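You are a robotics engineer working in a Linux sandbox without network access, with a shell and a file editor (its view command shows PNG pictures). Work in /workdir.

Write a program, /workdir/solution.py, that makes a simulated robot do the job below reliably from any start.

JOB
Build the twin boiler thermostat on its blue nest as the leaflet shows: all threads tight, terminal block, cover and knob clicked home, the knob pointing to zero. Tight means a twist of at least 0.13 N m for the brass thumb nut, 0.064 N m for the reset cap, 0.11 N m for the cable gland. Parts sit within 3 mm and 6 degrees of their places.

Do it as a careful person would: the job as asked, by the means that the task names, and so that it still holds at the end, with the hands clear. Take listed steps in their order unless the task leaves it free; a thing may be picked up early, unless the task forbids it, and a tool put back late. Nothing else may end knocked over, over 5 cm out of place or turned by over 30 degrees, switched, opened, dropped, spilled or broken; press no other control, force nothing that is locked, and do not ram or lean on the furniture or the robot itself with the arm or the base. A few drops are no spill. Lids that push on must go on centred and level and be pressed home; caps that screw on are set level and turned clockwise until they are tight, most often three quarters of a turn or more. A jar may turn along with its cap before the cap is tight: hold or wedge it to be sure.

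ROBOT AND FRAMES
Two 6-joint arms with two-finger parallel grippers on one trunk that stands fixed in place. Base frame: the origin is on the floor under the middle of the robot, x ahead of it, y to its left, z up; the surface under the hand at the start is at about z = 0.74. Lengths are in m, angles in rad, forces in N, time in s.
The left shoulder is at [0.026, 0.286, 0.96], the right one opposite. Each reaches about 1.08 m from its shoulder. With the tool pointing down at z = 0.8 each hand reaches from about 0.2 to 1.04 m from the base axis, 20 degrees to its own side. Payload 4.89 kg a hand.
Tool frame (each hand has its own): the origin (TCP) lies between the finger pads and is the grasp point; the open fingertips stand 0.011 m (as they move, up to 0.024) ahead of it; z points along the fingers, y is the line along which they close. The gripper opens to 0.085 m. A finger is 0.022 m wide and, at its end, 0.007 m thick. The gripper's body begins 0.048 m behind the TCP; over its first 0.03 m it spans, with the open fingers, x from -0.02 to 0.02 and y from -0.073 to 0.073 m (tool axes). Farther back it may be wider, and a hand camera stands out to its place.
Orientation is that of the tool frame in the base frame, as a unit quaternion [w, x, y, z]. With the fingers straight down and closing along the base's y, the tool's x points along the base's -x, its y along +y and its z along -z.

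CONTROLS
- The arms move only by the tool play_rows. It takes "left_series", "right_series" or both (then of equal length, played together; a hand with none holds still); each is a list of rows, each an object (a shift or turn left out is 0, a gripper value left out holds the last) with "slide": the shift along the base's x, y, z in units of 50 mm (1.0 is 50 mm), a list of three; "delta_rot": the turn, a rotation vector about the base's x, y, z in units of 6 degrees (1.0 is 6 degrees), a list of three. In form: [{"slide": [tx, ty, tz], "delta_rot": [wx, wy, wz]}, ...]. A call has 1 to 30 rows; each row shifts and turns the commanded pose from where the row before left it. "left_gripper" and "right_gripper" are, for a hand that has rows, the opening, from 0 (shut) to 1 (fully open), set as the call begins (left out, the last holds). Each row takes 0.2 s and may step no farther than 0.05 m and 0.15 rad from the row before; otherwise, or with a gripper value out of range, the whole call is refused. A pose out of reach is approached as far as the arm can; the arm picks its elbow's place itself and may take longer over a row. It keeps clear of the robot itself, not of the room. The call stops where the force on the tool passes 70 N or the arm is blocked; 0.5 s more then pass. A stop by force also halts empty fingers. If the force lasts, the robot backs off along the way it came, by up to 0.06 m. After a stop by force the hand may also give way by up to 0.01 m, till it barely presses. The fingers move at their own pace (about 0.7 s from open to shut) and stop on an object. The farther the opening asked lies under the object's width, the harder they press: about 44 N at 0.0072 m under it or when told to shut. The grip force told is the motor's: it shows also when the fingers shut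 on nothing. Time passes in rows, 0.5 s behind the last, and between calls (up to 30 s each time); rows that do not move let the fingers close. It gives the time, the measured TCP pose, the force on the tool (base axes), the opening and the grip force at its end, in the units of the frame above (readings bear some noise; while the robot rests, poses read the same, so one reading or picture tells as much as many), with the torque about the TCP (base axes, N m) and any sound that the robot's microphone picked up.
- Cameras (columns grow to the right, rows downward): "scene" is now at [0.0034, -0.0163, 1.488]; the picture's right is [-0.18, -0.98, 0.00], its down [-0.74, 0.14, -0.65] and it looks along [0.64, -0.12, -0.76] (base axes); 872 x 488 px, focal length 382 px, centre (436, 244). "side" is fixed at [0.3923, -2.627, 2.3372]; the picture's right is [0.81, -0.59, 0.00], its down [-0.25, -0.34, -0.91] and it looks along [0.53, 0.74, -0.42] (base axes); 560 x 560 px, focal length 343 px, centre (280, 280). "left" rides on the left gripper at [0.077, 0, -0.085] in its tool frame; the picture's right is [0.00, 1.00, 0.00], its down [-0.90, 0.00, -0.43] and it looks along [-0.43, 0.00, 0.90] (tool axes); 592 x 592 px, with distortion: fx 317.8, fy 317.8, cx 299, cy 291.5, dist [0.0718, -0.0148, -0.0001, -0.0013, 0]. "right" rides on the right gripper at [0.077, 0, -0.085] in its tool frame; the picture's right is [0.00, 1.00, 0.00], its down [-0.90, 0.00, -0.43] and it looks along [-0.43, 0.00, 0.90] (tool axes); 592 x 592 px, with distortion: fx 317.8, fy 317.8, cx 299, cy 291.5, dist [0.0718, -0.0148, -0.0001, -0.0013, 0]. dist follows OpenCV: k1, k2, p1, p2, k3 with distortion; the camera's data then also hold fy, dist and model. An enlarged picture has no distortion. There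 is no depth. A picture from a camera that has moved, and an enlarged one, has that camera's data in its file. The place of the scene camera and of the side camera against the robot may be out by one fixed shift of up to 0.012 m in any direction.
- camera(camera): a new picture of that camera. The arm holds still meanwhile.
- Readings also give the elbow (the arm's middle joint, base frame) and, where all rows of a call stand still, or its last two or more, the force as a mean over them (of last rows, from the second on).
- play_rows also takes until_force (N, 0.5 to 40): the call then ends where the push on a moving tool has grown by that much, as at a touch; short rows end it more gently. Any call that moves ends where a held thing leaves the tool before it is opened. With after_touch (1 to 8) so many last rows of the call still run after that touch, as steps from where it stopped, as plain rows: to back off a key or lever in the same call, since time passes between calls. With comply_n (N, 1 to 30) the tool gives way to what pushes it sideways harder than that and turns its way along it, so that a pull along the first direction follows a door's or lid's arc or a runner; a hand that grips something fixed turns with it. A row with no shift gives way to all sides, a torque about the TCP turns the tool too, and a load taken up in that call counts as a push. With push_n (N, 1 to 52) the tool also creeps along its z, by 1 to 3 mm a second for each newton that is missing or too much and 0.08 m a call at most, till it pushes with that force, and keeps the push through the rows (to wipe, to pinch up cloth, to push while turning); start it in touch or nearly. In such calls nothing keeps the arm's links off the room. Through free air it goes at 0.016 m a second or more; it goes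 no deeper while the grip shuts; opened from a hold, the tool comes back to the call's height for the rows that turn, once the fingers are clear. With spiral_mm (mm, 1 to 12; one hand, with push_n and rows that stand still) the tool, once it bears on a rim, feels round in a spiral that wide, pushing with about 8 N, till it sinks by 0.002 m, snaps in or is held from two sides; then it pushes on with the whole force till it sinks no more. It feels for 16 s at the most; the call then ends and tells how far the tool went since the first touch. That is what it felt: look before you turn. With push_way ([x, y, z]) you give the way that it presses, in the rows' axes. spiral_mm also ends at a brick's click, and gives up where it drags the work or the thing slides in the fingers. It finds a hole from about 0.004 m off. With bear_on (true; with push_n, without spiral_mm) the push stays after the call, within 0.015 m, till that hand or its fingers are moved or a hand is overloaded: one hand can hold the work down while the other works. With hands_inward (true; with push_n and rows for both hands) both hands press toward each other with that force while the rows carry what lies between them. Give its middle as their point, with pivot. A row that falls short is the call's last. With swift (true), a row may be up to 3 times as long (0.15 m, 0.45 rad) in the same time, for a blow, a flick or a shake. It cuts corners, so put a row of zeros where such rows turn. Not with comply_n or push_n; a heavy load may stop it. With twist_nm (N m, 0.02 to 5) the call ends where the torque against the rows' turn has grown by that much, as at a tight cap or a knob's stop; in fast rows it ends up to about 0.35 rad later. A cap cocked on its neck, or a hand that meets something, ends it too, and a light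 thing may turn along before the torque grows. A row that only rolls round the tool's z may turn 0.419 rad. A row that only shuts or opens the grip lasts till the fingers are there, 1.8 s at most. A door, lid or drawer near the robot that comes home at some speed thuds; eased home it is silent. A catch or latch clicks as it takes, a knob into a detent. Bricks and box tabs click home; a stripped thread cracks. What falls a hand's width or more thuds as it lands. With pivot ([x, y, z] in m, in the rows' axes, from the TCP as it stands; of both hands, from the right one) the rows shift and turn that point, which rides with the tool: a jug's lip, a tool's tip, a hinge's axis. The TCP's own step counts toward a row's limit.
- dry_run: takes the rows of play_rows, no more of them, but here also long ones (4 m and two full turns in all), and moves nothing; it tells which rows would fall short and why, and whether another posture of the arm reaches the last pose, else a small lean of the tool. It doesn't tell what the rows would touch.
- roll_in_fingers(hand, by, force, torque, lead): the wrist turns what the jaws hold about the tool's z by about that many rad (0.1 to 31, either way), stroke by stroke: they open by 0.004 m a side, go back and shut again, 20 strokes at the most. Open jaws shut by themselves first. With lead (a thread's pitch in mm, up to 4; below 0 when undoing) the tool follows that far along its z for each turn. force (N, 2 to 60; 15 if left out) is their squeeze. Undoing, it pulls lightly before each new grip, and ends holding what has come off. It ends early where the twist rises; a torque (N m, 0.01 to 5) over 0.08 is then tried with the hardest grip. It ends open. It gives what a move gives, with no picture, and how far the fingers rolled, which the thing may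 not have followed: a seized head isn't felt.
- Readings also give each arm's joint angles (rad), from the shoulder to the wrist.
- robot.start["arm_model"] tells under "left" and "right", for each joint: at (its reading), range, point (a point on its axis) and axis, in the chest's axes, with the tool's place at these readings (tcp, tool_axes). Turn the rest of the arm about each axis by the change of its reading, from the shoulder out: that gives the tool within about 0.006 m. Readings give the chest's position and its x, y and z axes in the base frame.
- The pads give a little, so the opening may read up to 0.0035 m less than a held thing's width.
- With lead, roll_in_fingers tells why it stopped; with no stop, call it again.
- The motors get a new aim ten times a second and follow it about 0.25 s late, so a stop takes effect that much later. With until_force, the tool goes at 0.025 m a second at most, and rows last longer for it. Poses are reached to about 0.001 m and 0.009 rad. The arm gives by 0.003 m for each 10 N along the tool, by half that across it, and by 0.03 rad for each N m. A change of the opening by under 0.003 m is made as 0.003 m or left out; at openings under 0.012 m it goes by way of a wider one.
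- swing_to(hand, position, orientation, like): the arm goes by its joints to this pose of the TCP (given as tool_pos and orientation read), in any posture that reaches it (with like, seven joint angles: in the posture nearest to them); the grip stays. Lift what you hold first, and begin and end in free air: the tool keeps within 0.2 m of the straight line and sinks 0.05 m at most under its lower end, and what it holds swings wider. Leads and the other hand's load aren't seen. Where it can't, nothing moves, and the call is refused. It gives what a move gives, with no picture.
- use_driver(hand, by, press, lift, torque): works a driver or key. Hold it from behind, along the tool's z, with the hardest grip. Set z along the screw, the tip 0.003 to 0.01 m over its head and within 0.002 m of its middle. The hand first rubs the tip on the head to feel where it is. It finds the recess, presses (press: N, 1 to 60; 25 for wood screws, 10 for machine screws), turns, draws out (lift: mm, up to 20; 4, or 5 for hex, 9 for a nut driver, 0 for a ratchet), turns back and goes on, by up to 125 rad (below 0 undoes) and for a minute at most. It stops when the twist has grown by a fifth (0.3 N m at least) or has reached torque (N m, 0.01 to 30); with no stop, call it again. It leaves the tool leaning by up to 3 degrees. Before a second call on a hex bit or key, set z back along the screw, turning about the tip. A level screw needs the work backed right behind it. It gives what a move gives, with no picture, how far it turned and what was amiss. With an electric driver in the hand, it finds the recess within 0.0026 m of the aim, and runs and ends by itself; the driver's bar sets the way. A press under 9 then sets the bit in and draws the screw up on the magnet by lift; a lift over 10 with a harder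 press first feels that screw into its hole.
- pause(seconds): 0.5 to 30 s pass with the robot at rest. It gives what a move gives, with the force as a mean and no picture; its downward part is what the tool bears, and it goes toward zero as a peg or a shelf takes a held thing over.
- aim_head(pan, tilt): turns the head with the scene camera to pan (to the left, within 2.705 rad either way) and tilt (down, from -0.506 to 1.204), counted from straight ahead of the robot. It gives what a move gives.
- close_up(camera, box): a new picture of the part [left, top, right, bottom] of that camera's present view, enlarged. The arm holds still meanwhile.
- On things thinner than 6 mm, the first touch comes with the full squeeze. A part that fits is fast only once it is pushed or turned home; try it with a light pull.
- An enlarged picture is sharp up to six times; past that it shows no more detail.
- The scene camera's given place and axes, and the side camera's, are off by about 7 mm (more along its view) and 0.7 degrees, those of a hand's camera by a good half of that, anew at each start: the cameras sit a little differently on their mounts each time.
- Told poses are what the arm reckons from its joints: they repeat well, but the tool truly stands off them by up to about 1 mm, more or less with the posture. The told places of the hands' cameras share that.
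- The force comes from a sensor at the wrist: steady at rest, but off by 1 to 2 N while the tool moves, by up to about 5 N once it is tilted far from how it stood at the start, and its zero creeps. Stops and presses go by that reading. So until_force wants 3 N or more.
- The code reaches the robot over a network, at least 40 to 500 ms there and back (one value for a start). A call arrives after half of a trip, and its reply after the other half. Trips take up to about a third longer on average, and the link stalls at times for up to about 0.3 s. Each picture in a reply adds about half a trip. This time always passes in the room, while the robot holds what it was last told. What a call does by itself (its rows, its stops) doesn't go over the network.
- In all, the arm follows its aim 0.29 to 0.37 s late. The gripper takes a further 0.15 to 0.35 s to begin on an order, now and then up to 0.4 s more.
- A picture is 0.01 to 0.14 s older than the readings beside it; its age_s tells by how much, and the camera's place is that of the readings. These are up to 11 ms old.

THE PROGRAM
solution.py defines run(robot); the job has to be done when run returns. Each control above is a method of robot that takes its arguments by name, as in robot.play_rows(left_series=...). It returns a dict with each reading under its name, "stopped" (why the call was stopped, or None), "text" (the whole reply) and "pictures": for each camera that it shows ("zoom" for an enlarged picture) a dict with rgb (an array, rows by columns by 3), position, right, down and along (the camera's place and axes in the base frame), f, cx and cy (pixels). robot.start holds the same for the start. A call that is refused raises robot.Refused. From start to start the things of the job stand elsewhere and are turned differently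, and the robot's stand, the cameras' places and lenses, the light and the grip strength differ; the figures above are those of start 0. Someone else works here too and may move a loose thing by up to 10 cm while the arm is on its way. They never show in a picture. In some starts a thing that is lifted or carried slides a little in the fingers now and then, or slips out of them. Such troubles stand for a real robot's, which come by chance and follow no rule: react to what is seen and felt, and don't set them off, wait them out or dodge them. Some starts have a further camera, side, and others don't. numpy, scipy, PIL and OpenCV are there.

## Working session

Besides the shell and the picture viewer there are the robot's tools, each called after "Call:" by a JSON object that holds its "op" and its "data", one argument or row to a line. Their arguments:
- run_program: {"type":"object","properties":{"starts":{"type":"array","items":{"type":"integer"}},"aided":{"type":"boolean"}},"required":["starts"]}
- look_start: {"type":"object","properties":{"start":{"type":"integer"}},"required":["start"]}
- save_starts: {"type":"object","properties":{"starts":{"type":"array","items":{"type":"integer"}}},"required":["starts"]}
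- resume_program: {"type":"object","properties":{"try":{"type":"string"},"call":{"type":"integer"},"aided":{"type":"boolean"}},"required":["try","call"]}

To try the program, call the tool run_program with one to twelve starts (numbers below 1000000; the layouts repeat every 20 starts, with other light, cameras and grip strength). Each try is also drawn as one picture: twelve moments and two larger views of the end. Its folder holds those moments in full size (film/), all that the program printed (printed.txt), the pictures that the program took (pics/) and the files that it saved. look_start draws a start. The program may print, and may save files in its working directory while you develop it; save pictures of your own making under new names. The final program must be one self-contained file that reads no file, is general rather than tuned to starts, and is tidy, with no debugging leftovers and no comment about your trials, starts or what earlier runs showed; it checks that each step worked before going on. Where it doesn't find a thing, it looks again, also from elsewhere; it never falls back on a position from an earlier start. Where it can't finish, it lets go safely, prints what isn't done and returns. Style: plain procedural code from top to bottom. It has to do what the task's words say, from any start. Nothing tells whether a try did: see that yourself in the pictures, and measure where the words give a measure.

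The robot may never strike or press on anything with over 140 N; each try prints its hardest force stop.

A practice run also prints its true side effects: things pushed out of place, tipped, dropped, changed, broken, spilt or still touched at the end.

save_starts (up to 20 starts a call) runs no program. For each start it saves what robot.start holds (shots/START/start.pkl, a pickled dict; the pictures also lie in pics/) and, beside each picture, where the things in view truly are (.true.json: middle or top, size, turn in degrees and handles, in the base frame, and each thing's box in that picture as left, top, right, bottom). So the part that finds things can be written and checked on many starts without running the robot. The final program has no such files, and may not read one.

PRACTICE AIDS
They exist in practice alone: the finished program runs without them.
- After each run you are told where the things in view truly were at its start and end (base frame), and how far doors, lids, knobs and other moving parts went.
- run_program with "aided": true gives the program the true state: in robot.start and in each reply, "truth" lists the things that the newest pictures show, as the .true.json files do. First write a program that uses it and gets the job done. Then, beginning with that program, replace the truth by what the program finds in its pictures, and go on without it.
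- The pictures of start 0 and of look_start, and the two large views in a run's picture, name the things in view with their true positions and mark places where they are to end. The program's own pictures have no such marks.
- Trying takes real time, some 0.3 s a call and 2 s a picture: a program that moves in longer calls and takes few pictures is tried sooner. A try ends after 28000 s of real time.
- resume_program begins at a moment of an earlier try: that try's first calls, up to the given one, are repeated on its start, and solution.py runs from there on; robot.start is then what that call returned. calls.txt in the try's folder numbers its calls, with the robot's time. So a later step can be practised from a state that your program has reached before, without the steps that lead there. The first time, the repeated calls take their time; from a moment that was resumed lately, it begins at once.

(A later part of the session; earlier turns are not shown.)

```bash
cd /workdir && cat src/70_handle.py
```

```text
# ---------------------------------------------------------------- taking a part


def part_picture(hand, kind, pose, margin=6 * MM):
    return picture_of(hand, apply(pose, kind.model.corners), margin)


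def picture_in_hand(part):
    """A picture of the held part, as taken in the frame of the tool."""
    view = part_picture(part.hand, part.kind, tool(part.hand) @ part.in_hand)
    return SimpleNamespace(**{**vars(view), 'told': CAMERA_MOUNT, 'blockers': [(view.blockers[0][0], np.eye(4))]})


def traced(part, view, others):
    """The held part's model with the edges that face this camera, and with those that the picture shows on it as well."""
    model, local = part.kind.model, inverse(eye_pose(view)) @ part.in_hand
    eye, tensor = inverse(local)[:3, 3], gradients(view.rgb, 1.5)
    own, skin = facing_edges(model, eye), model.skin[dot(model.normals, eye - model.skin) > 0]
    own = own[unblocked(view, model, part.in_hand, model.points[own], [])]
    samples = apply(local, skin[unblocked(view, model, part.in_hand, skin, others)])
    if min(len(samples), len(own)) < 20:
        return model
    strength = np.sqrt(tensor[..., 2])
    rows, columns = np.nonzero(strength > 10)
    slope = np.arctan2(tensor[rows, columns, 1], tensor[rows, columns, 0]) / 2
    uv, normals = np.column_stack([columns, rows]), np.column_stack([np.cos(slope), np.sin(slope)])
    beside = [strength[tuple(np.clip(np.round(uv + side * normals), 0, len(strength) - 1).astype(int).T[::-1])] for side in (-1, 1)]
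    distance, nearest = cKDTree(pixels(view, samples)).query(uv)
    depth = samples[nearest, 2:]
    points, lengths = apply(inverse(local), np.column_stack([(uv - view.centre) / view.f, np.ones(len(uv))]) * depth), depth[:, 0] / view.f
    keep = np.flatnonzero((strength[rows, columns] >= np.maximum(*beside)) & (distance * lengths < 0.9 * model.step)
                          & (np.abs(apply(part.in_hand, points)[:, 1]) < (part.width / 2 - 1) * MM))
    stride = len(keep) // 600 + 1
    keep = keep[::stride]
    points = np.concatenate([model.points[own], points[keep]])
    return SimpleNamespace(**{
        **vars(model), 'points': points, 'faces': np.tile(unit(eye - points)[:, None], (1, 2, 1)), 'sharp': np.ones(len(points), bool),
        'tangents': np.concatenate([model.tangents[own], np.cross(UP, normals[keep] @ np.eye(2, 3)) @ local[:3, :3]]),
        'weights': np.concatenate([model.weights[own], stride * lengths[keep] / model.step]), 'radii': 0 * model.radii, 'templates': {}})


def holding(part):
    return -4 < finger_gap(part.hand) - part.width < 1.5


def slid_poses(part, view, pads, sideways):
    """The held part's pose as it was, and those that the picture suggests if it has sunk along the z of pads or swung about its y."""
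    arm = np.linalg.norm(apply(part.in_hand, part.kind.model.corners) - pads[:3, 3], axis=1).max()
    pitches, chosen = 8 * np.sinh(np.arange(-14, 15) / 8) * np.clip(MM / arm, 0.012, 0.04), [part.in_hand]
    poses = [pads @ frame(turn([0, pitch, 0]), (side * MM, 0, fall * MM)) @ inverse(pads) @ part.in_hand
             for pitch in pitches for fall in range(-4, 9) for side in range(-sideways, sideways + 1)]
    for pose in ranked(part.trace, poses, [view], 0.7 * MM)[:60]:
        if len(chosen) < 4 and all(apart(part.kind, pose, other) > 1.2 * MM for other in chosen):
            chosen.append(pose)
    return chosen


def look_in_hand(part):
    """Measure where the held part now sits between the fingers. Tells whether it was found there."""
    if not holding(part):
        return False
    view, fits = picture_in_hand(part), []
    pads = frame(aligning(UP, -(view.tool[2, :3] + part.traced_at[2, :3]) * [1, 0, 1]), (0, 0, (fingertip(part.width) - 3) * MM))
    sideways = min(round(3 * angle(view.tool[2, :3], part.traced_at[2, :3])), 2)
    spread = [(0.15 + 0.3 * sideways) * MM, 0.4 * MM, MM, 0.01, 0.03, 0.01]
    for pose in slid_poses(part, view, pads, sideways):
        motion, score = fit_group([(part.trace, pose)], pads, [view], (1.4 if fits else 0.7) * MM, spread)
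        change = inverse(pads) @ motion @ pose @ inverse(part.in_hand) @ pads
        unlikely = np.abs(change[:3, 3]) @ [14, 4, 4] + 0.25 * abs(change[0, 2])
        fits.append(((0.92 if fits else 1) * score - unlikely, score, motion @ pose))
    _, score, pose = max(fits, key=lambda fit: fit[0])
    if score > 0.28 and apart(part.kind, pose, part.in_hand) > 0.6 * MM:
        part.in_hand = pose
        part.trace, part.traced_at = traced(part, view, []), view.tool
    return score > 0.28


def feel_to(hand, goal, force=6.0, step=0.005):
    """Go straight to goal unless something is met. Tells whether nothing was."""
    return move(hand, goal, step, until_force=force)


def withdraw(hand, way, distance, first=0.0):
    """Back a hand away, slowly at first unless a longer first step is given."""
    start = tool(hand)
    steps = np.concatenate([[0.003, 0.008, 0.017], np.arange(0.03, distance, 0.02), [distance]])
    return play(hand, [shifted(start, way * k) for k in steps[(steps >= first) & (steps <= distance)]])


def close_in(part, plan, grip, views):
    """Bring the open fingers around a part, with a last look on the way, and close them. Tells whether they hold it."""
    hand, back, before = plan.hand, -plan.take[:3, 2], part.pose
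    if not move(hand, shifted(before @ grip, back * 0.05), 0.025) or not feel_to(hand, shifted(before @ grip, back * 0.015)):
        return False
    last = part_picture(hand, part.kind, part.pose)
    if not relocate(part, [last], 1.4 * MM, 0.33) or not relocate(part, [*views, last], 1.4 * MM, 0.33):
        return False
    if not feel_to(hand, part.pose @ grip, step=0.004):
        return False
    set_gap(hand, 0)
    return holding(part)


def take(part, plan):
    """Look at a part, grip it as planned and lift it. Tells whether it is in the hand."""
    kind, hand, gap, back = part.kind, plan.hand, plan.width + 6, -plan.take[:3, 2]
    grip, planned, part.hand, part.width = inverse(part.pose) @ plan.take, part.pose, hand, plan.width
    entry = clear_pose(hand, plan.take, back, gap, 0.06)
    if entry is None or not travel(hand, entry, gap):
        part.shunned.append((hand, plan.take))
        return False
    views = [part_picture(hand, kind, part.pose, 10 * MM)]
    if not relocate(part, views, 3 * MM, 0.35 if part.misses else 0.45, roam=True):
        lose(part)
        return False
    if apart(kind, planned, part.pose) > 3 * MM:
        return False
    if not close_in(part, plan, grip, views):
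        set_gap(hand, gap)
        withdraw(hand, back, max((entry - tool(hand))[:3, 3] @ back, 0.02))
        part.shunned.append((hand, plan.take))
        lose(part)
        return False
    cell.held, part.in_hand = part, inverse(tool(hand)) @ part.pose
    part.shunned, part.misses, part.stuck, part.touched = [], 0, 0, cell.reading['t']
    view = picture_in_hand(part)
    part.in_hand, _ = refit(kind, part.in_hand, [view], 2.5 * MM, [0.0005, 0.002, 0.0002, 0.01, 0.01, 0.05])
    part.trace = traced(part, view, [(model, inverse(view.tool) @ pose) for model, pose in obstacles()])
    part.traced_at, part.gripped = view.tool, part.in_hand
    return withdraw(hand, plan.way, 0.07 if plan.way[2] > 0.99 else 0.12)


def push_clear(part):
    """Push a part along the bench, out of a place where it can't be gripped."""
    plan = plan_push(part, obstacles(part))
    if plan and travel(plan.hand, plan.entry, 4):
        if feel_to(plan.hand, plan.start):
            feel_to(plan.hand, shifted(plan.start, plan.shift), 10)
            part.pose = shifted(part.pose, plan.shift)
        withdraw(plan.hand, -plan.start[:3, 2], np.linalg.norm((plan.entry - plan.start)[:3, 3]))


# ---------------------------------------------------------------- making a part fast

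ROLL_LIMIT = 2.85


def wrist_roll(hand):
    return posture(hand, tool(hand)[None])[0][0, 5]


def wrist_twist(hand):
    """The torque against a clockwise turn about the tool's z."""
    return -tool(hand)[:3, 2] @ cell.reading[hand + '_wrist_torque']


def spin(hand, by, rest=0, **options):
    """Roll the tool about its z, then let it rest for so many rows. Gives the turns that it made."""
    start, before, count = tool(hand), wrist_roll(hand), int(abs(by) / 0.41) + 1
    play(hand, [start @ at(yaw=by * min(k + 1, count) / count) for k in range(count + rest)], **options)
    return (wrist_roll(hand) - before) / (2 * np.pi)


def regrip(part, roll, place):
    """Open the fingers, roll them round the part and grip it again with the tool at place. Gives the twist while open."""
    hand = part.hand
    set_gap(hand, part.width + 5.5)
    spin(hand, roll - wrist_roll(hand))
    idle = wrist_twist(hand)
    play(hand, [frame(tool(hand)[:3, :3], place)] * 3, part.width - 8)
    return idle


def tighten(part, place, least):
    """Turn the part on in small steps until the twist is well over least, unless it turns freely. Gives the highest twist."""
    idle, highest = regrip(part, min(wrist_roll(part.hand), 1.0), place), 0.0
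    for step in range(26):
        spin(part.hand, 0.06, rest=2)
        highest = max(highest, wrist_twist(part.hand) - idle)
        if highest > least + 0.045 or step > 7 and highest < 0.05:
            break
    return highest


def screw_down(part):
    """Turn the held part down its thread, stroke by stroke, and tighten it. If that fails, take it off again and say so."""
    hand, (turns, pitch, least) = part.hand, THREADS[part.kind.name]
    start, turned = tool(hand)[:3, 3], 0.0
    for _ in range(2 * turns + 2):
        turned += spin(hand, ROLL_LIMIT - wrist_roll(hand), twist_nm=0.09)
        place = start - min(turned, turns) * pitch * MM * UP
        if cell.reading['stopped'] or turned > turns:
            highest = tighten(part, place - 1.5 * MM * UP * (part.kind.name == 'nut'), least)
            if highest > 0.6 * least and turned > 0.6 * turns:
                highest = highest if highest > 1.1 * least else tighten(part, place - 2.5 * MM * UP, least)
                cell.doubts += [f'a {part.kind.name} took a twist of only {highest:.3f} N m'] * int(highest < least)
                return True
            if highest > least:
                break
        regrip(part, -ROLL_LIMIT, place)
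        if not holding(part):
            return False
    order('roll_in_fingers', hand=hand, by=-min(2 * np.pi * (turned + 1), 31), force=40, lead=-pitch)
    set_gap(hand, 0)
    return False


def clicked():
    return any('snap' in sound or 'click' in sound for sound in cell.sounds)


def press_on(part, place):
    """Press on top of a part that is not held, with the fingers shut."""
    hand, top = part.hand, part.pose[2, 3] + (71.2 * MM if part.kind.name == 'cover' else part.kind.model.high[2])
    touch = frame(tool(hand)[:3, :3], (*place[:2], top + fingertip(0) * MM))
    if travel(hand, shifted(touch, 0.03 * UP), 0) and not feel_to(hand, shifted(touch, -0.004 * UP), step=0.004):
        play(hand, [tool(hand)] * 12, push_n=50)
    withdraw(hand, UP, 0.07, 0.03)


# ---------------------------------------------------------------- putting a part down


def base_picture(hand, part, wanted):
    """A picture of what lies around the place where a part is wanted."""
    reach = 0.8 * min(part.kind.model.radius + 0.04, 0.1)
    corners = reach * np.array(list(product((-1, 1), (-1, 1), (0,)))) @ cell.nest[:3, :3].T
    return picture_of(hand, apply(wanted, part.kind.model.middle) + corners, 0.01)


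def lookout(part, wanted, things):
    """A pose above the place where the held part is wanted from which the camera sees past the part."""
    points = points_near(things, wanted[:3, 3], part.kind.model.radius + 0.03)[::20]
    for side in (0, 0.05, -0.05, 0.09, -0.09, 0.13, -0.13, 0):
        pose = clear_pose(part.hand, wanted @ inverse(part.in_hand) @ frame(pos=(0, side, 0)), UP, part.width)
        if pose is not None:
            back = inverse(pose @ part.in_hand)
            if not len(points) or hidden(part.kind.model, apply(back, points), apply(back @ pose, CAMERA_MOUNT[:3, 3])).mean() < 0.3:
                break
    return pose


def hover_height(model, pose, things):
    """How far above this pose a part is still 5 mm from the things that it goes onto."""
    points = points_near(things, apply(pose, model.middle), model.radius + 0.1)
    for height in np.arange(0.1, 0.008, -0.001):
        if clearance(model, apply(inverse(shifted(pose, height * UP)), points), 6 * MM).min(initial=1) < 5 * MM:
            return height + MM
    return 0.008


def sits_askew(part, plan):
    """Whether the held part has slid so far between the fingers that it is better gripped anew than put as planned."""
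    goal, swung = plan.wanted @ inverse(part.in_hand), angle(part.in_hand[:3, 2], part.gripped[:3, 2])
    slide, points = apart(part.kind, part.in_hand, part.gripped), points_near(obstacles(), goal[:3, 3], 0.2)
    if not plan.target.base or slide < MM or part.slides > 2:
        return False
    if plan.target.seat and (part.kind.name in THREADS or part.kind.name in CLICKS):
        return slide > 1.5 * MM or swung > 0.04
    return swung > 0.11 or room_for_gripper(goal[None], part.width + 6, part.width + 3, points)[0] < 0.3


def bring(part, plan):
    """Carry the held part to just above its place and line it up. Gives the pose that it is to have there, or None."""
    hand, wanted, things = part.hand, plan.wanted, base_things(plan.target.base)
    pose = lookout(part, wanted, things)
    if pose is None or not travel(hand, pose):
        return None
    views, height = [], hover_height(part.kind.model, wanted, things)
    for closer in (True, False):
        if not look_in_hand(part):
            return None
        if sits_askew(part, plan):
            part.slides += 1
            return None
        if things:
            views.append(base_picture(hand, part, wanted))
            motion, score = fit_group(things, frame(pos=plan.wanted[:3, 3]), views, 2.5 * MM, [0.002, 0.002, 0.0001, 0.0005, 0.0005, 0.01])
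            wanted = motion @ plan.wanted
            if plan.target.seat and score < 0.2:
                return None
        goal = shifted(wanted @ inverse(part.in_hand), height * UP)
        if closer and not (travel(hand, shifted(goal, 0.015 * UP)) and feel_to(hand, goal)):
            return None
    return wanted if move(hand, goal) else None


def height_over(part, wanted):
    return (tool(part.hand)[2, 3] - (wanted @ inverse(part.in_hand))[2, 3]) / MM


def insert(part, wanted, plan):
    """Let the held part down into its place, feeling for the way in if it catches. Tells whether it went in."""
    hand, name = part.hand, part.kind.name if plan.target.seat else None
    proud = THREADS[name][0] * THREADS[name][1] if name in THREADS else CLICKS.get(name, 0)
    caught, jammed = (1.7, 5) if name in THREADS else (1.3, 1.6) if name == 'bezel' else (2.2, 2.5)
    feel_to(hand, shifted(wanted @ inverse(part.in_hand), -(0.007 + plan.target.drop) * UP), 8 if plan.target.base else 4, 0.0035)
    if not plan.target.base or not holding(part):
        return holding(part) and height_over(part, wanted) < 6
    if height_over(part, wanted) > proud + caught or part.jams:
        play(hand, [tool(hand)] * 3, push_n=10, spiral_mm=4, push_way=[0, 0, -1])
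    return holding(part) and (-4 - plan.target.drop / MM < height_over(part, wanted) < proud + jammed or name in CLICKS and clicked())


def let_go(part):
    """Open the fingers and draw them away from the part."""
    hand, pressing = part.hand, abs(cell.reading[part.hand + '_ft_force'][2]) > 6
    part.pose, cell.held = tool(hand) @ part.in_hand, None
    set_gap(hand, part.width + 6)
    withdraw(hand, -tool(hand)[:3, 2], 0.07, 0.03 if pressing else 0)


def stayed(part, wanted, exactly):
    """Look whether a part that was let go lies where it was wanted: exactly, or else thereabouts."""
    for again in (False, True):
        part.pose = wanted
        views = pictures_around(apply(wanted, part.kind.model.middle), max(part.kind.model.radius, 0.05)) if again \
            else [part_picture(part.hand, part.kind, wanted, (10 if exactly else 20) * MM)]
        if relocate(part, views, 3 * MM, 0.33 if again and exactly else 0.45, roam=not exactly) \
                and not (exactly and apart(part.kind, part.pose, wanted) > (3 + again) * MM):
            return True
    return False


def put(part, plan):
    """Set the held part down as planned, make it fast if this is its seat, and look whether it stayed there."""
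    hand, name = part.hand, part.kind.name if plan.target.seat else None
    for _ in range(2):
        wanted, cell.sounds = bring(part, plan), []
        if wanted is None:
            return False
        if insert(part, wanted, plan):
            break
        part.jams += 1
        withdraw(hand, UP, 0.03 + max(part.kind.model.high[2], 0.01))
    else:
        return False
    if name in THREADS and not screw_down(part):
        part.jams += 1
        withdraw(hand, UP, 0.05)
        return False
    if name in CLICKS:
        play(hand, [tool(hand)] * 10, push_n=35)
    let_go(part)
    if name in CLICKS and not clicked():
        press_on(part, apply(wanted, [-12 * MM * (name == 'cover'), 0, 0]))
    fast = name in THREADS or name in CLICKS and clicked()
    if not stayed(part, shifted(wanted, -plan.target.drop * UP), plan.target.base is not None):
        if not fast:
            part.tumbled = True
            lose(part)
            return False
        cell.doubts.append(f'the {name} is fast, but was not seen in its place')
    if name in CLICKS and not fast:
        part.presses += 1
        if part.presses < 3:
            return False
        cell.doubts.append(f'the {name} was not heard to click')
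    if plan.target.seat:
        part.pose, part.seated = plan.wanted, True
    return True


def set_aside(part):
    """Free the hand of a part that could not be put where it was wanted, or note that it has fallen."""
    hand = part.hand
    set_gap(hand, 0)
    plan = holding(part) and plan_for_held(part, obstacles())
    if plan:
        put(part, plan)
    if cell.held is None:
        return
    if finger_gap(hand) > 2:
        for spot in free_spots(obstacles()):
            goal = frame(tool(hand)[:3, :3], spot)
            above = clear_pose(hand, goal, UP, part.width)
            if above is not None and travel(hand, above):
                feel_to(hand, goal, 5)
                break
    let_go(part)
    part.tumbled = True
    lose(part)
```

```bash
cd /workdir && cat src/50_find.py src/55_bench.py
```

```text
# ---------------------------------------------------------------- searching pictures for a model

DIRECTIONS = 8
COLOURS = ('blue', 'red', 'green', 'brass', 'copper', 'cream', 'white', 'grey', 'steel', 'dark', 'bench', 'paper')
PALE = ('cream', 'white', 'grey', 'steel', 'dark', 'paper')
CREAM = {camera: np.array([225.0, 215.0, 187.0]) for camera in MOUNT_ERROR}


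def edge_maps(view, slack):
    """For each direction of edge, how clearly (in per cent) one runs within slack pixels; shrunk by half the slack."""
    if view.whole is not None:
        lines = cv2.dilate(view.lines, np.ones((slack + 3, slack + 3)))[::slack // 2, ::slack // 2]
        return edge_maps(view.whole, slack) >> lines.astype(np.int8)
    if slack in view.cache:
        return view.cache[slack]
    tensor, size, maps = gradients(view.rgb, 0.8 if slack <= 2 else 1.5), 2 * slack - 1, []
    for a in 2 * np.pi * np.arange(DIRECTIONS) / DIRECTIONS:
        power = np.maximum(tensor @ np.float32([1.8 * np.cos(a), 1.8 * np.sin(a), -0.8]), 0)
        clear = cv2.dilate(power / (power + 15 ** 2), np.ones((size, size)))[::slack // 2, ::slack // 2]
        maps.append((100 * cv2.blur(clear, (3, 3)) - 50 * cv2.blur(clear, (15, 15))).astype(np.int8))
    return view.cache.setdefault(slack, np.array(maps)) if slack > 2 else np.array(maps)


def taken_maps(view):
    """For each of COLOURS, the pixels in which a known thing accounts for it; at half size."""
    return np.unpackbits(view.taken, axis=0, count=len(COLOURS)).view(np.int8)


def ramp(x, zero, one):
    return np.clip((x - zero) / (one - zero), 0, 1)


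def colour_maps(view):
    """For each of COLOURS, how much (in per cent) each pixel looks like it; at half size."""
    if view.whole is not None:
        return colour_maps(view.whole) >> taken_maps(view)
    if 'colours' not in view.cache:
        cream = CREAM[view.camera]
        soft = np.log(cv2.blur(view.rgb, (3, 3))[::2, ::2] / cream.astype(np.float32) + 0.037)
        a, b, light = soft[..., 0] - soft[..., 1], soft[..., 2] - soft[..., 1], soft.mean(axis=2)
        blue = ramp(b - a, 0.35, 0.6)
        neutral = ramp(b, -0.02, 0.05) * ramp(a, 0.15, 0.05) * (1 - blue)
        maps = {'blue': blue,
                'red': ramp(a, 0.3, 0.55) * ramp(b + 0.45 * a, -0.08, 0.06),
                'green': ramp(a + b, -0.6, -0.9) * ramp(a, -0.3, -0.5),
                'brass': ramp(b, -0.22, -0.4) * ramp(a, -0.2, -0.05) * ramp(a + 0.35 * b, 0.12, 0.02),
                'copper': ramp(a, 0.12, 0.28) * ramp(b + 0.45 * a, 0, -0.1) * ramp(a + 0.35 * b, 0, 0.1),
                'cream': ramp(light, -0.8, -0.45) * ramp(np.abs(a) + np.abs(b), 0.24, 0.14),
                'white': ramp(light, -0.7, -0.35) * ramp(np.abs(a) + np.abs(b - 0.06), 0.24, 0.14),
                'grey': neutral * ramp(light, -1.7, -1.2),
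                'steel': neutral,
                'dark': ramp(light, -1.0, -1.4) * ramp(b, -0.1, -0.02) * (1 - blue),
                'bench': ramp(a + b, -0.04, -0.14) * ramp(light, -0.3, -0.6),
                'paper': ramp(a + b, -0.14, -0.04) * ramp(light, -1.3, -0.8)}
        view.cache['colours'] = np.array([100 * maps[colour] for colour in COLOURS], np.int8)
    return view.cache['colours']


def spread_directions(count):
    height, around = 1 - (2 * np.arange(count) + 1) / count, np.pi * (3 - np.sqrt(5)) * np.arange(count)
    return np.column_stack([np.sqrt(1 - height ** 2) * np.cos(around), np.sqrt(1 - height ** 2) * np.sin(around), height])


SIGHTS = spread_directions(200)


def template(model, sight):
    """What shows from one of the standard directions: edge samples with tangents, then surface samples with colours."""
    if sight not in model.templates:
        eye = model.middle + SIGHTS[sight] * (0.3 + model.radius)
        edges = facing_edges(model, eye)
        edges = edges[~hidden(model, model.points[edges], eye)]
        lengths = np.cumsum(model.weights[edges] * np.linalg.norm(np.cross(model.tangents[edges], SIGHTS[sight]), axis=1))
        edges = edges[np.searchsorted(lengths, (np.arange(120) + 0.5) / 120 * lengths[-1])]
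        skin = np.flatnonzero(model.normals @ SIGHTS[sight] > 0.25)
        skin = skin[::len(skin) // 300 + 1]
        skin = skin[~hidden(model, model.skin[skin], eye)]
        skin = skin[np.linspace(0, len(skin) - 1, 60).astype(int)]
        paints = np.argmax(model.colours[skin, None] == COLOURS, axis=1)
        model.templates[sight] = np.block([[model.points[edges].T, model.skin[skin].T],
                                           [model.tangents[edges].T, np.tile(paints, (3, 1))]]).astype(np.float32)
    return model.templates[sight]


def summed(maps, layers, u, v, offsets):
    """Means over each row of samples with the samples moved by each offset, and the share of them that lies in the maps."""
    rows, columns = maps.shape[1:]
    valid = (u > 1) & (u < columns - 2) & (v > 1) & (v < rows - 2)
    places = np.where(valid, (layers * rows + (v + 0.5).astype(int)) * columns + (u + 0.5).astype(int), -maps.size)
    maps.flat[0] = 0
    sums = [maps.take(places + offset, mode='clip').sum(axis=1, dtype=np.int32) for offset in np.round(offsets).astype(int) @ [1, columns]]
    return np.column_stack(sums) / (100 * u.shape[1]), valid.mean(axis=1, keepdims=True)


def scan(model, poses, view, shrink, maps, offsets, stride):
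    """How well the model's edges, and its colours, agree with a picture's maps, for each pose under each offset."""
    local, n = (inverse(eye_pose(view)) @ poses).astype(np.float32), 120 // stride
    rots = local[:, :3, :3]
    middles = rots @ model.middle + local[:, :3, 3]
    sights, which = np.unique(np.argmin((middles[:, None] @ rots)[:, 0] @ SIGHTS.T, axis=1), return_inverse=True)
    samples = np.array([template(model, sight)[:, ::stride] for sight in sights])[which]
    points, tangents = rots @ samples[:, :3] + local[:, :3, 3:], rots @ samples[:, 3:, :n]
    x, y = points[:, 0] / points[:, 2], points[:, 1] / points[:, 2]
    across = np.arctan2(x[:, :n] * tangents[:, 2] - tangents[:, 0], tangents[:, 1] - y[:, :n] * tangents[:, 2])
    u, v = x * float(view.f) + float(view.centre[0]), y * float(view.f) + float(view.centre[1])
    bins = np.round(across / np.pi * DIRECTIONS).astype(int) % DIRECTIONS
    return (summed(maps[0], bins, u[:, :n] / shrink, v[:, :n] / shrink, offsets / shrink),
            summed(maps[1], samples[:, 3, n:].astype(int), u[:, n:] / 2, v[:, n:] / 2, offsets / 2))


def square_of_shifts(radius, step, heights=(0.0,)):
    steps = np.arange(-round(radius / step), round(radius / step) + 1) * step
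    return np.array([(x, y, z) for x in steps for y in steps for z in heights])


def ranked(model, poses, views, slack, shifts=np.zeros((1, 3)), stride=1):
    """Each pose under its best shift, those that agree best with the pictures first."""
    poses = np.asarray(poses)
    sums, counts = np.zeros((2, len(poses), len(shifts)), np.float32), np.zeros((2, len(poses), 1), np.float32)
    for view in views:
        middles = apply(inverse(eye_pose(view)), poses[:, :3, :3] @ model.middle + poses[:, :3, 3])
        near = np.flatnonzero(inside(view, pixels(view, middles), -0.5 * model.radius * view.f / 0.4) & (middles[:, 2] > 0.05))
        if not len(near):
            continue
        middle = middles[near].mean(axis=0)
        offsets = pixels(view, middle + shifts @ eye_pose(view)[:3, :3]) - pixels(view, middle)
        shrink = 2 ** int(np.clip(np.round(np.log2(slack * view.f / middle[2])), 1, 5) - 1)
        maps = edge_maps(view, 2 * shrink), colour_maps(view)
        for some in np.array_split(near, len(near) // 1000 + 1):
            for i, (means, shares) in enumerate(scan(model, poses[some], view, shrink, maps, offsets, stride)):
                sums[i, some] += means
                counts[i, some] += shares
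    scores = sums[0] / (counts[0] + 0.3) + 0.6 * sums[1] / (counts[1] + 0.3)
    best = np.argsort(-scores.max(axis=1))[:25000]
    poses = poses[best].astype(float)
    poses[:, :3, 3] += shifts[scores[best].argmax(axis=1)]
    return poses


def best_shift(model, poses, views, radius, step):
    return ranked(model, poses, views, 0.7 * step, square_of_shifts(radius, step))[0]


def share_in_view(view, model, pose):
    local = apply(inverse(eye_pose(view)) @ pose, model.cloud[::len(model.cloud) // 40 + 1])
    return np.mean(inside(view, pixels(view, local)))


def sampled_skin(view, model, pose, others):
    """Pixel places and colours of some of the model's surface samples that this picture shows."""
    local = inverse(eye_pose(view)) @ pose
    skin = np.flatnonzero(dot(model.normals, unit(inverse(local)[:3, 3] - model.skin)) > 0.3)
    skin = skin[::len(skin) // 400 + 1]
    skin = skin[unblocked(view, model, pose, model.skin[skin], others)]
    return pixels(view, apply(local, model.skin[skin])), model.colours[skin]


def colour_score(kind, pose, views, others):
    """How far the pictures show a part's colours where they should be; small patches count for more than their size.
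    A part without a telling colour, which mirrors its surroundings, gets a middling score."""
    if kind.mark[0] is None:
        return 0.5
    sums, counts = np.zeros(len(COLOURS)), np.zeros(len(COLOURS))
    for view in views:
        uv, colours = sampled_skin(view, kind.model, pose, others)
        layers, (columns, rows) = np.argmax(colours[:, None] == COLOURS, axis=1), np.round(uv / 2).astype(int).T
        np.add.at(sums, layers, colour_maps(view)[layers, rows, columns] / 100)
        np.add.at(counts, layers, 1)
    return np.sum(sums / np.sqrt(counts + 1e-9)) / (np.sqrt(counts).sum() + 1)


def unexplained(view, known):
    """The picture with the colours and edges that the known things account for toned down."""
    taken, lines = np.zeros(colour_maps(view).shape, np.uint8), np.zeros(view.rgb.shape[:2], np.uint8)
    for model, pose in known + view.blockers:
        local = inverse(eye_pose(view)) @ pose
        middle = apply(local, model.middle)
        if model is BACK_PANEL or not inside(view, pixels(view, middle), -2 * view.f * model.radius / max(middle[2], 0.05)):
            continue
        for corners, paint in zip(model.slabs, model.paints):
            hull = cv2.convexHull(np.round(pixels(view, apply(local, corners)) / 2).astype(np.int32))
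            cv2.fillConvexPoly(taken[COLOURS.index(paint)], hull, 1)
        uv = pixels(view, apply(local, model.points[facing_edges(model, inverse(local)[:3, 3])]))
        columns, rows = np.round(uv[inside(view, uv)]).astype(int).T
        lines[rows, columns] = 1
    pale, grow = [COLOURS.index(colour) for colour in PALE], 2 * int(view.f / 900 + 1) + 1
    taken[pale] = taken[pale].max(axis=0)
    taken = np.array([cv2.dilate(mask, np.ones((grow, grow))) for mask in taken])
    return SimpleNamespace(**{**vars(view), 'whole': view, 'lines': lines, 'taken': np.packbits(taken, axis=0)})


def colour_spots(views, colour, size, heights, low, high):
    """Places over a part of the bench where the pictures agree on this colour."""
    pitch, layer = max(3 * MM, size / 4), COLOURS.index(colour)
    columns, rows = ((high - low) / pitch).astype(int) + 1
    votes = np.zeros((len(heights), rows, columns, 2), np.float32)
    for view in views:
        taken = taken_maps(view)
        shown = cv2.dilate(colour_maps(view.whole)[layer] * (1 - taken[layer]) / np.float32(100), np.ones((3, 3)))
        layers = np.dstack([shown, np.maximum(1 - 0.8 * taken.max(axis=0), shown)]).astype(np.float32)
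        lens = np.array([[view.f, 0, view.centre[0]], [0, view.f, view.centre[1]], [0, 0, 2]])
        for vote, height in zip(votes, heights):
            plane = (inverse(eye_pose(view)) @ cell.nest @ frame(pos=(*low, height)))[:3, [0, 1, 3]] * [pitch, pitch, 1]
            vote += cv2.warpPerspective(layers, lens @ plane, (columns, rows), flags=cv2.INTER_LINEAR | cv2.WARP_INVERSE_MAP)
    agreed = votes[..., 0] / (votes[..., 1] + 0.1 + 0.05 * min(len(views), 10))
    agreed = np.array([cv2.GaussianBlur(level, (0, 0), size / pitch / 3) for level in agreed])
    levels, j, i = np.nonzero(agreed > max(0.2, 0.4 * agreed.max()))
    places, strength = np.column_stack([low[0] + i * pitch, low[1] + j * pitch, heights[levels]]), agreed[levels, j, i]
    spots = []
    while len(places) and len(spots) < np.clip(0.25 / size, 6, 24):
        spots.append(places[strength.argmax()])
        distance = np.linalg.norm(places - spots[-1], axis=1)
        keep = distance > max(6 * MM, size * 0.6)
        places, strength = places[keep], (strength * np.where(distance < 20 * MM + size, 0.88, 1))[keep]
    return apply(cell.nest, np.reshape(spots, (-1, 3)))


def orientations(kind, anyhow):
    """Ways in which a part of this kind is likely to lie; with anyhow, all ways."""
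    model, tilts = kind.model, np.radians(np.arange(0, 181, 3))
    gap = np.clip(model.radius / 7, 3.5 * MM, 12 * MM) * (1.5 if anyhow else 1)
    ups = np.column_stack([np.sin(tilts), 0 * tilts, np.cos(tilts)]) if kind.round else spread_directions(2000)
    leans = np.arccos(np.clip((ups @ kind.rests.T).max(axis=1), -1, 1))
    ups = np.concatenate([kind.rests, ups[np.argsort(leans)][:np.sum(anyhow | (leans < kind.lean))]])
    rots, chosen = np.array([aligning(up, UP) for up in ups]), []
    while len(rots):
        chosen.append(rots[0])
        moves = (rots - rots[0]) @ (model.corners - model.middle)[::len(model.corners) // 60 + 1].T
        rots = rots[np.linalg.norm(moves, axis=1).max(axis=1) > gap]
    spins = np.array([turn(UP * yaw) for yaw in np.linspace(0, 2 * np.pi, round(2 * np.pi * model.radius / gap), endpoint=False)])
    return np.concatenate([spins[:1 if kind.round and abs(rot[2, 2]) > 0.999 else None] @ rot for rot in chosen])


def apart(kind, a, b):
    """The farthest that a corner of the part's box lies from itself between two poses, turns that change nothing aside."""
    corners = np.array([kind.model.low, kind.model.high, kind.model.middle + [0, 0, kind.model.radius / 2]])
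    corners, turns = (corners * [0, 0, 1], kind.turns[:1]) if kind.round else (corners, kind.turns)
    return min(np.linalg.norm(apply(a @ turned, corners) - apply(b, corners), axis=1).max() for turned in turns)


def overlap(model, pose, things):
    """How deep the model reaches into the bench or any of these things."""
    points = apply(pose, model.cloud[::len(model.cloud) // 300 + 1])
    depths = [-clearance(other, apply(inverse(place), points), MM).min() for other, place in things]
    return max([cell.table - points[:, 2].min(), *depths])


def candidates(kind, views, low, high, known, anyhow):
    """Poses in which a part of this kind may lie on a part of the bench, the likeliest first."""
    model, (colour, size, marks) = kind.model, kind.mark
    rots = orientations(kind, anyhow)
    rots, marks = np.repeat(rots, len(marks), axis=0), np.tile(marks, (len(rots), 1))
    drops = dot(rots[:, 2], marks) - np.min(rots[:, 2] @ model.corners.T, axis=1)
    skyline = skylines(known, model.radius)[0] - cell.table if anyhow else np.zeros(GRID_SIZE)
    rises, step = np.minimum(skyline, 0.16) + 0.016, np.clip(size / 5, 2.5 * MM, 5 * MM)
    x, y = np.meshgrid(np.arange(low[0], high[0], 9 * MM), np.arange(low[1], high[1], 9 * MM))
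    region = apply(cell.nest, np.column_stack([x.ravel(), y.ravel(), 0 * x.ravel()]))
    if colour:
        heights = np.arange(max(drops.min() - size / 4, 2 * MM), drops.max() + rises[grid_index(region)].max(), max(4 * MM, size / 2))
        spots = colour_spots(views, colour, size, heights, low, high)
        shifts = square_of_shifts(max(size / 3, step), step, (-step, 0, step))
    else:
        spots = region + (drops[0] + rises[grid_index(region)][:, None] - 0.016) * UP
        spots = np.unique(np.concatenate([spots, region + drops[0] * UP]), axis=0)
        rots, drops, shifts = rots[:1], drops[:1], square_of_shifts(3 * MM, 3 * MM, (0, 3 * MM))
    for other, place in known:
        spots = spots[clearance(other, apply(inverse(place), spots), MM) > -MM]
    air = spots[:, None, 2] - cell.table - drops
    i, j = np.nonzero((air > -6 * MM - size / 2) & (air < rises[grid_index(spots)][:, None]))
    poses = np.tile(np.eye(4, dtype=np.float32), (len(i), 1, 1))
    poses[:, :3, :3] = rots.astype(np.float32)[j]
    poses[:, :3, 3] = spots[i] - dot(rots, marks[:, None])[j] - np.minimum(air[i, j, None], 0) * UP
    if len(poses) * len(shifts) > 25000:
        poses = ranked(model, poses, views, 2.2 * step, stride=3)[:25000 // len(shifts)]
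    return ranked(model, poses, views, step, shifts) if len(poses) else []


def views_of(model, pose, views, count=7):
    """The pictures that show most of a thing."""
    shares = np.array([share_in_view(view, model, pose) for view in views])
    return [views[i] for i in np.argsort(-shares, kind='stable')[:count] if shares[i] > 0.25]


def known_already(kind, pose, known):
    return any(model is kind.model and apart(kind, pose, place) < 5 * MM for model, place in known)


def judged(kind, pose, views, known, reach, sunk=4 * MM):
    """The pose fitted to the pictures, and how well they bear it out; zero if they don't or it is sunk into other things."""
    near = views_of(kind.model, pose, views)
    pose, edges = fit_pose(kind.model, pose, near, reach, [0.005] * 3 + [0.15] * 3, known)
    colours = colour_score(kind, pose, near, known)
    likely = edges > 0.15 and (colours > 0.2 or edges > 0.6) and overlap(kind.model, pose, known) < sunk
    return SimpleNamespace(pose=pose, edges=edges, colours=colours,
                           score=(edges + 0.5 * colours) * (likely and not known_already(kind, pose, known)))


def flipped(kind, pose, flip):
    """The pose with the part turned about its own middle."""
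    return pose @ frame(turn(flip), kind.model.middle - turn(flip) @ kind.model.middle)


def polished(kind, fit, views, known):
    """The best of a fit, of its close neighbours and of the same turned end for end."""
    model, step, fits = kind.model, np.clip(kind.model.radius / 15, MM, 3 * MM), [fit]
    wobbles = [np.zeros(3), *(sign * 2.5 * step / model.radius * axis for axis in np.eye(3) for sign in (-1, 1))]
    for flip in kind.flips:
        poses = [flipped(kind, flipped(kind, fit.pose, flip), wobble) for wobble in wobbles]
        shifts = square_of_shifts(3 * step, step, step * np.arange(-2, 3))
        fits.append(judged(kind, ranked(model, poses, views_of(model, fit.pose, views), step, shifts)[0], views, known, 2 * step))
    return max(fits, key=lambda other: other.score)


def search(kind, views, low, high, known, anyhow=False):
    """The fit of a part of this kind that lies on a part of the bench and isn't among the known things, or None."""
    tried, fits = [], []
    for pose in candidates(kind, [unexplained(view, known) for view in views], low, high, known, anyhow)[:1000]:
        if all(apart(kind, pose, other) > 0.6 * kind.model.radius for other in tried):
            tried.append(pose)
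            fits.append(judged(kind, pose, views, known, np.clip(kind.model.radius / 6, 3 * MM, 8 * MM)))
            if len(fits) >= (4 if any(fit.score and fit.edges > 0.4 for fit in fits) else 10):
                break
    best = max(fits, key=lambda fit: fit.score, default=None)
    if best and best.score:
        best = polished(kind, best, views, known)
        return best if best.edges > 0.33 else None
    return None


# ---------------------------------------------------------------- the bench and the cameras' true places


def find_nest(view):
    """The nest's pose from one picture, or None."""
    x, y = np.meshgrid(np.arange(0.2, 1.2, 0.004), np.arange(-0.9, 0.9, 0.004))
    places, blue = np.stack([x, y, np.full_like(x, cell.table + 0.02)], axis=-1), colour_maps(view)[COLOURS.index('blue')] / np.float32(100)
    uv, fits = pixels(view, apply(inverse(eye_pose(view)), places)), [(0.28, None)]
    density = lookup(blue, np.clip(uv / 2, -1, 1000)) * inside(view, uv)
    density = cv2.GaussianBlur(density, (0, 0), 8) - cv2.GaussianBlur(density, (0, 0), 24)
    for _ in range(4):
        seed = places.reshape(-1, 3)[density.argmax()] - 0.02 * UP
        density[np.linalg.norm(places - seed, axis=-1) < 0.15] = -1
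        poses = [frame(turn(UP * yaw), seed) for yaw in np.radians(np.arange(-170, -10, 4))]
        pose, _ = fit_pose(NEST, best_shift(NEST, poses, [view], 0.05, 0.005), [view], 8 * MM, [0.01, 0.01, 0.0001, 0.001, 0.001, 0.05])
        free, score = fit_pose(NEST, pose, [view], 3 * MM, [0.01] * 3 + [0.02] * 3)
        uv = sampled_skin(view, NEST, free, [])[0]
        fits.append((score * lookup(blue, uv[None] / 2).mean() if len(uv) else 0, pose))
    return max(fits, key=lambda fit: fit[0])[1]


def set_nest(pose):
    cell.nest = pose
    cell.fixtures = {name: (model, pose @ place) for name, (model, place) in FIXTURES.items()}
    cell.walls = [(LEAFLET_ROOM, pose), (BACK_PANEL, pose)]


def fixture_edges(view, nest, reach, loosely):
    """The edges that a picture shows of the fixtures; loosely: after fitting them to this picture alone."""
    shown = [(model, place) for model, place in FIXTURES.values() if share_in_view(view, model, nest @ place) > 0.3]
    if loosely and shown:
        things = [(model, nest @ place) for model, place in shown]
        pivot = frame(pos=np.mean([pose[:3, 3] for _, pose in things], axis=0))
        motion, score = fit_group(things, pivot, [view], reach, [0.01] * 3 + [0.02] * 3)
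        nest, reach, shown = motion @ nest, 0.7 * MM, shown * int(score > 0.35)
    matches = [(match_edges(view, model, nest @ place, reach), place) for model, place in shown]
    return [SimpleNamespace(**vars(match), place=place) for match, place in matches if match]


def calibrate(hand, views):
    """Find where the hand's camera sits on its mount, from its pictures of the fixtures, and put their places right.
    Gives the nest's pose, the errors of the wrist's joints, and how well the pictures bear that out."""
    spread = np.array([0.006] * 3 + [0.008] * 3 + [0.02, 0.02, 0.0005, 0.0005, 0.0005, 0.03] + [0.003] * 2)

    def locate(x, match):
        return inverse(bent(hand, match.view.tool, x[12:]) @ CAMERA_MOUNT @ twist(x[:6])) @ cell.nest @ twist(x[6:12]) @ match.place

    x, MOUNT_ERROR[hand] = np.zeros(14), np.eye(4)
    for reach in (None, 6, 3, 1.4, 0.7):
        matches, loosely = [], reach is None or reach > 2
        for view in views:
            if reach:
                matches += fixture_edges(view, cell.nest @ twist(x[6:12]), reach * MM, loosely)
            elif share_in_view(view, NEST, cell.nest) > 0.6:
                matches += fixture_edges(view, best_shift(NEST, [cell.nest], [view], 0.03, 0.003), 6 * MM, True)
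        if not matches:
            return cell.nest, x[12:], 0.0
        for width in (20, 8, 3, 1.5) if loosely else (reach / 2.2,):
            x = solve(matches, locate, x, spread, width * MM)
        MOUNT_ERROR[hand] = twist(x[:6])
        for view in views:
            view.told = bent(hand, view.tool, x[12:]) @ CAMERA_MOUNT
    return cell.nest @ twist(x[6:12]), x[12:], edge_score(matches, lambda match: locate(x, match))


def balance(hand, views):
    """Note how the holders' cream looks to this camera."""
    samples = []
    for view in views:
        for model, pose in cell.fixtures.values():
            uv, colours = sampled_skin(view, model, pose, [])
            columns, rows = np.round(uv[colours == 'cream']).astype(int).T
            samples.append(view.rgb[rows, columns].astype(float))
        view.cache.pop('colours', None)
    samples = np.concatenate(samples)
    clear = samples[(samples.max(axis=1) < 250) & (samples.min(axis=1) > 90)]
    if len(clear) > 50:
        CREAM[hand] = np.median(clear / clear[:, 1:2], axis=0) * np.median(samples[:, 1])


def find_leaflet(views):
    """The pose of the leaflet's stand."""
    pose = cell.nest @ at(0, 245)
    for x, y, yaw in ((20, 8, 2.5), (4, 2, 0.5)):
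        poses = [pose @ at(i * x, j * y, 0, np.radians(k * yaw)) for i in range(-10, 11) for j in range(-8, 9) for k in range(-8, 9)]
        pose = ranked(LEAFLET_FOOT, poses, views, y * MM, stride=2)[0]
    return ranked(LEAFLET, [pose @ at(x) for x in range(-48, 49, 3)], views, 5 * MM)[0]
```

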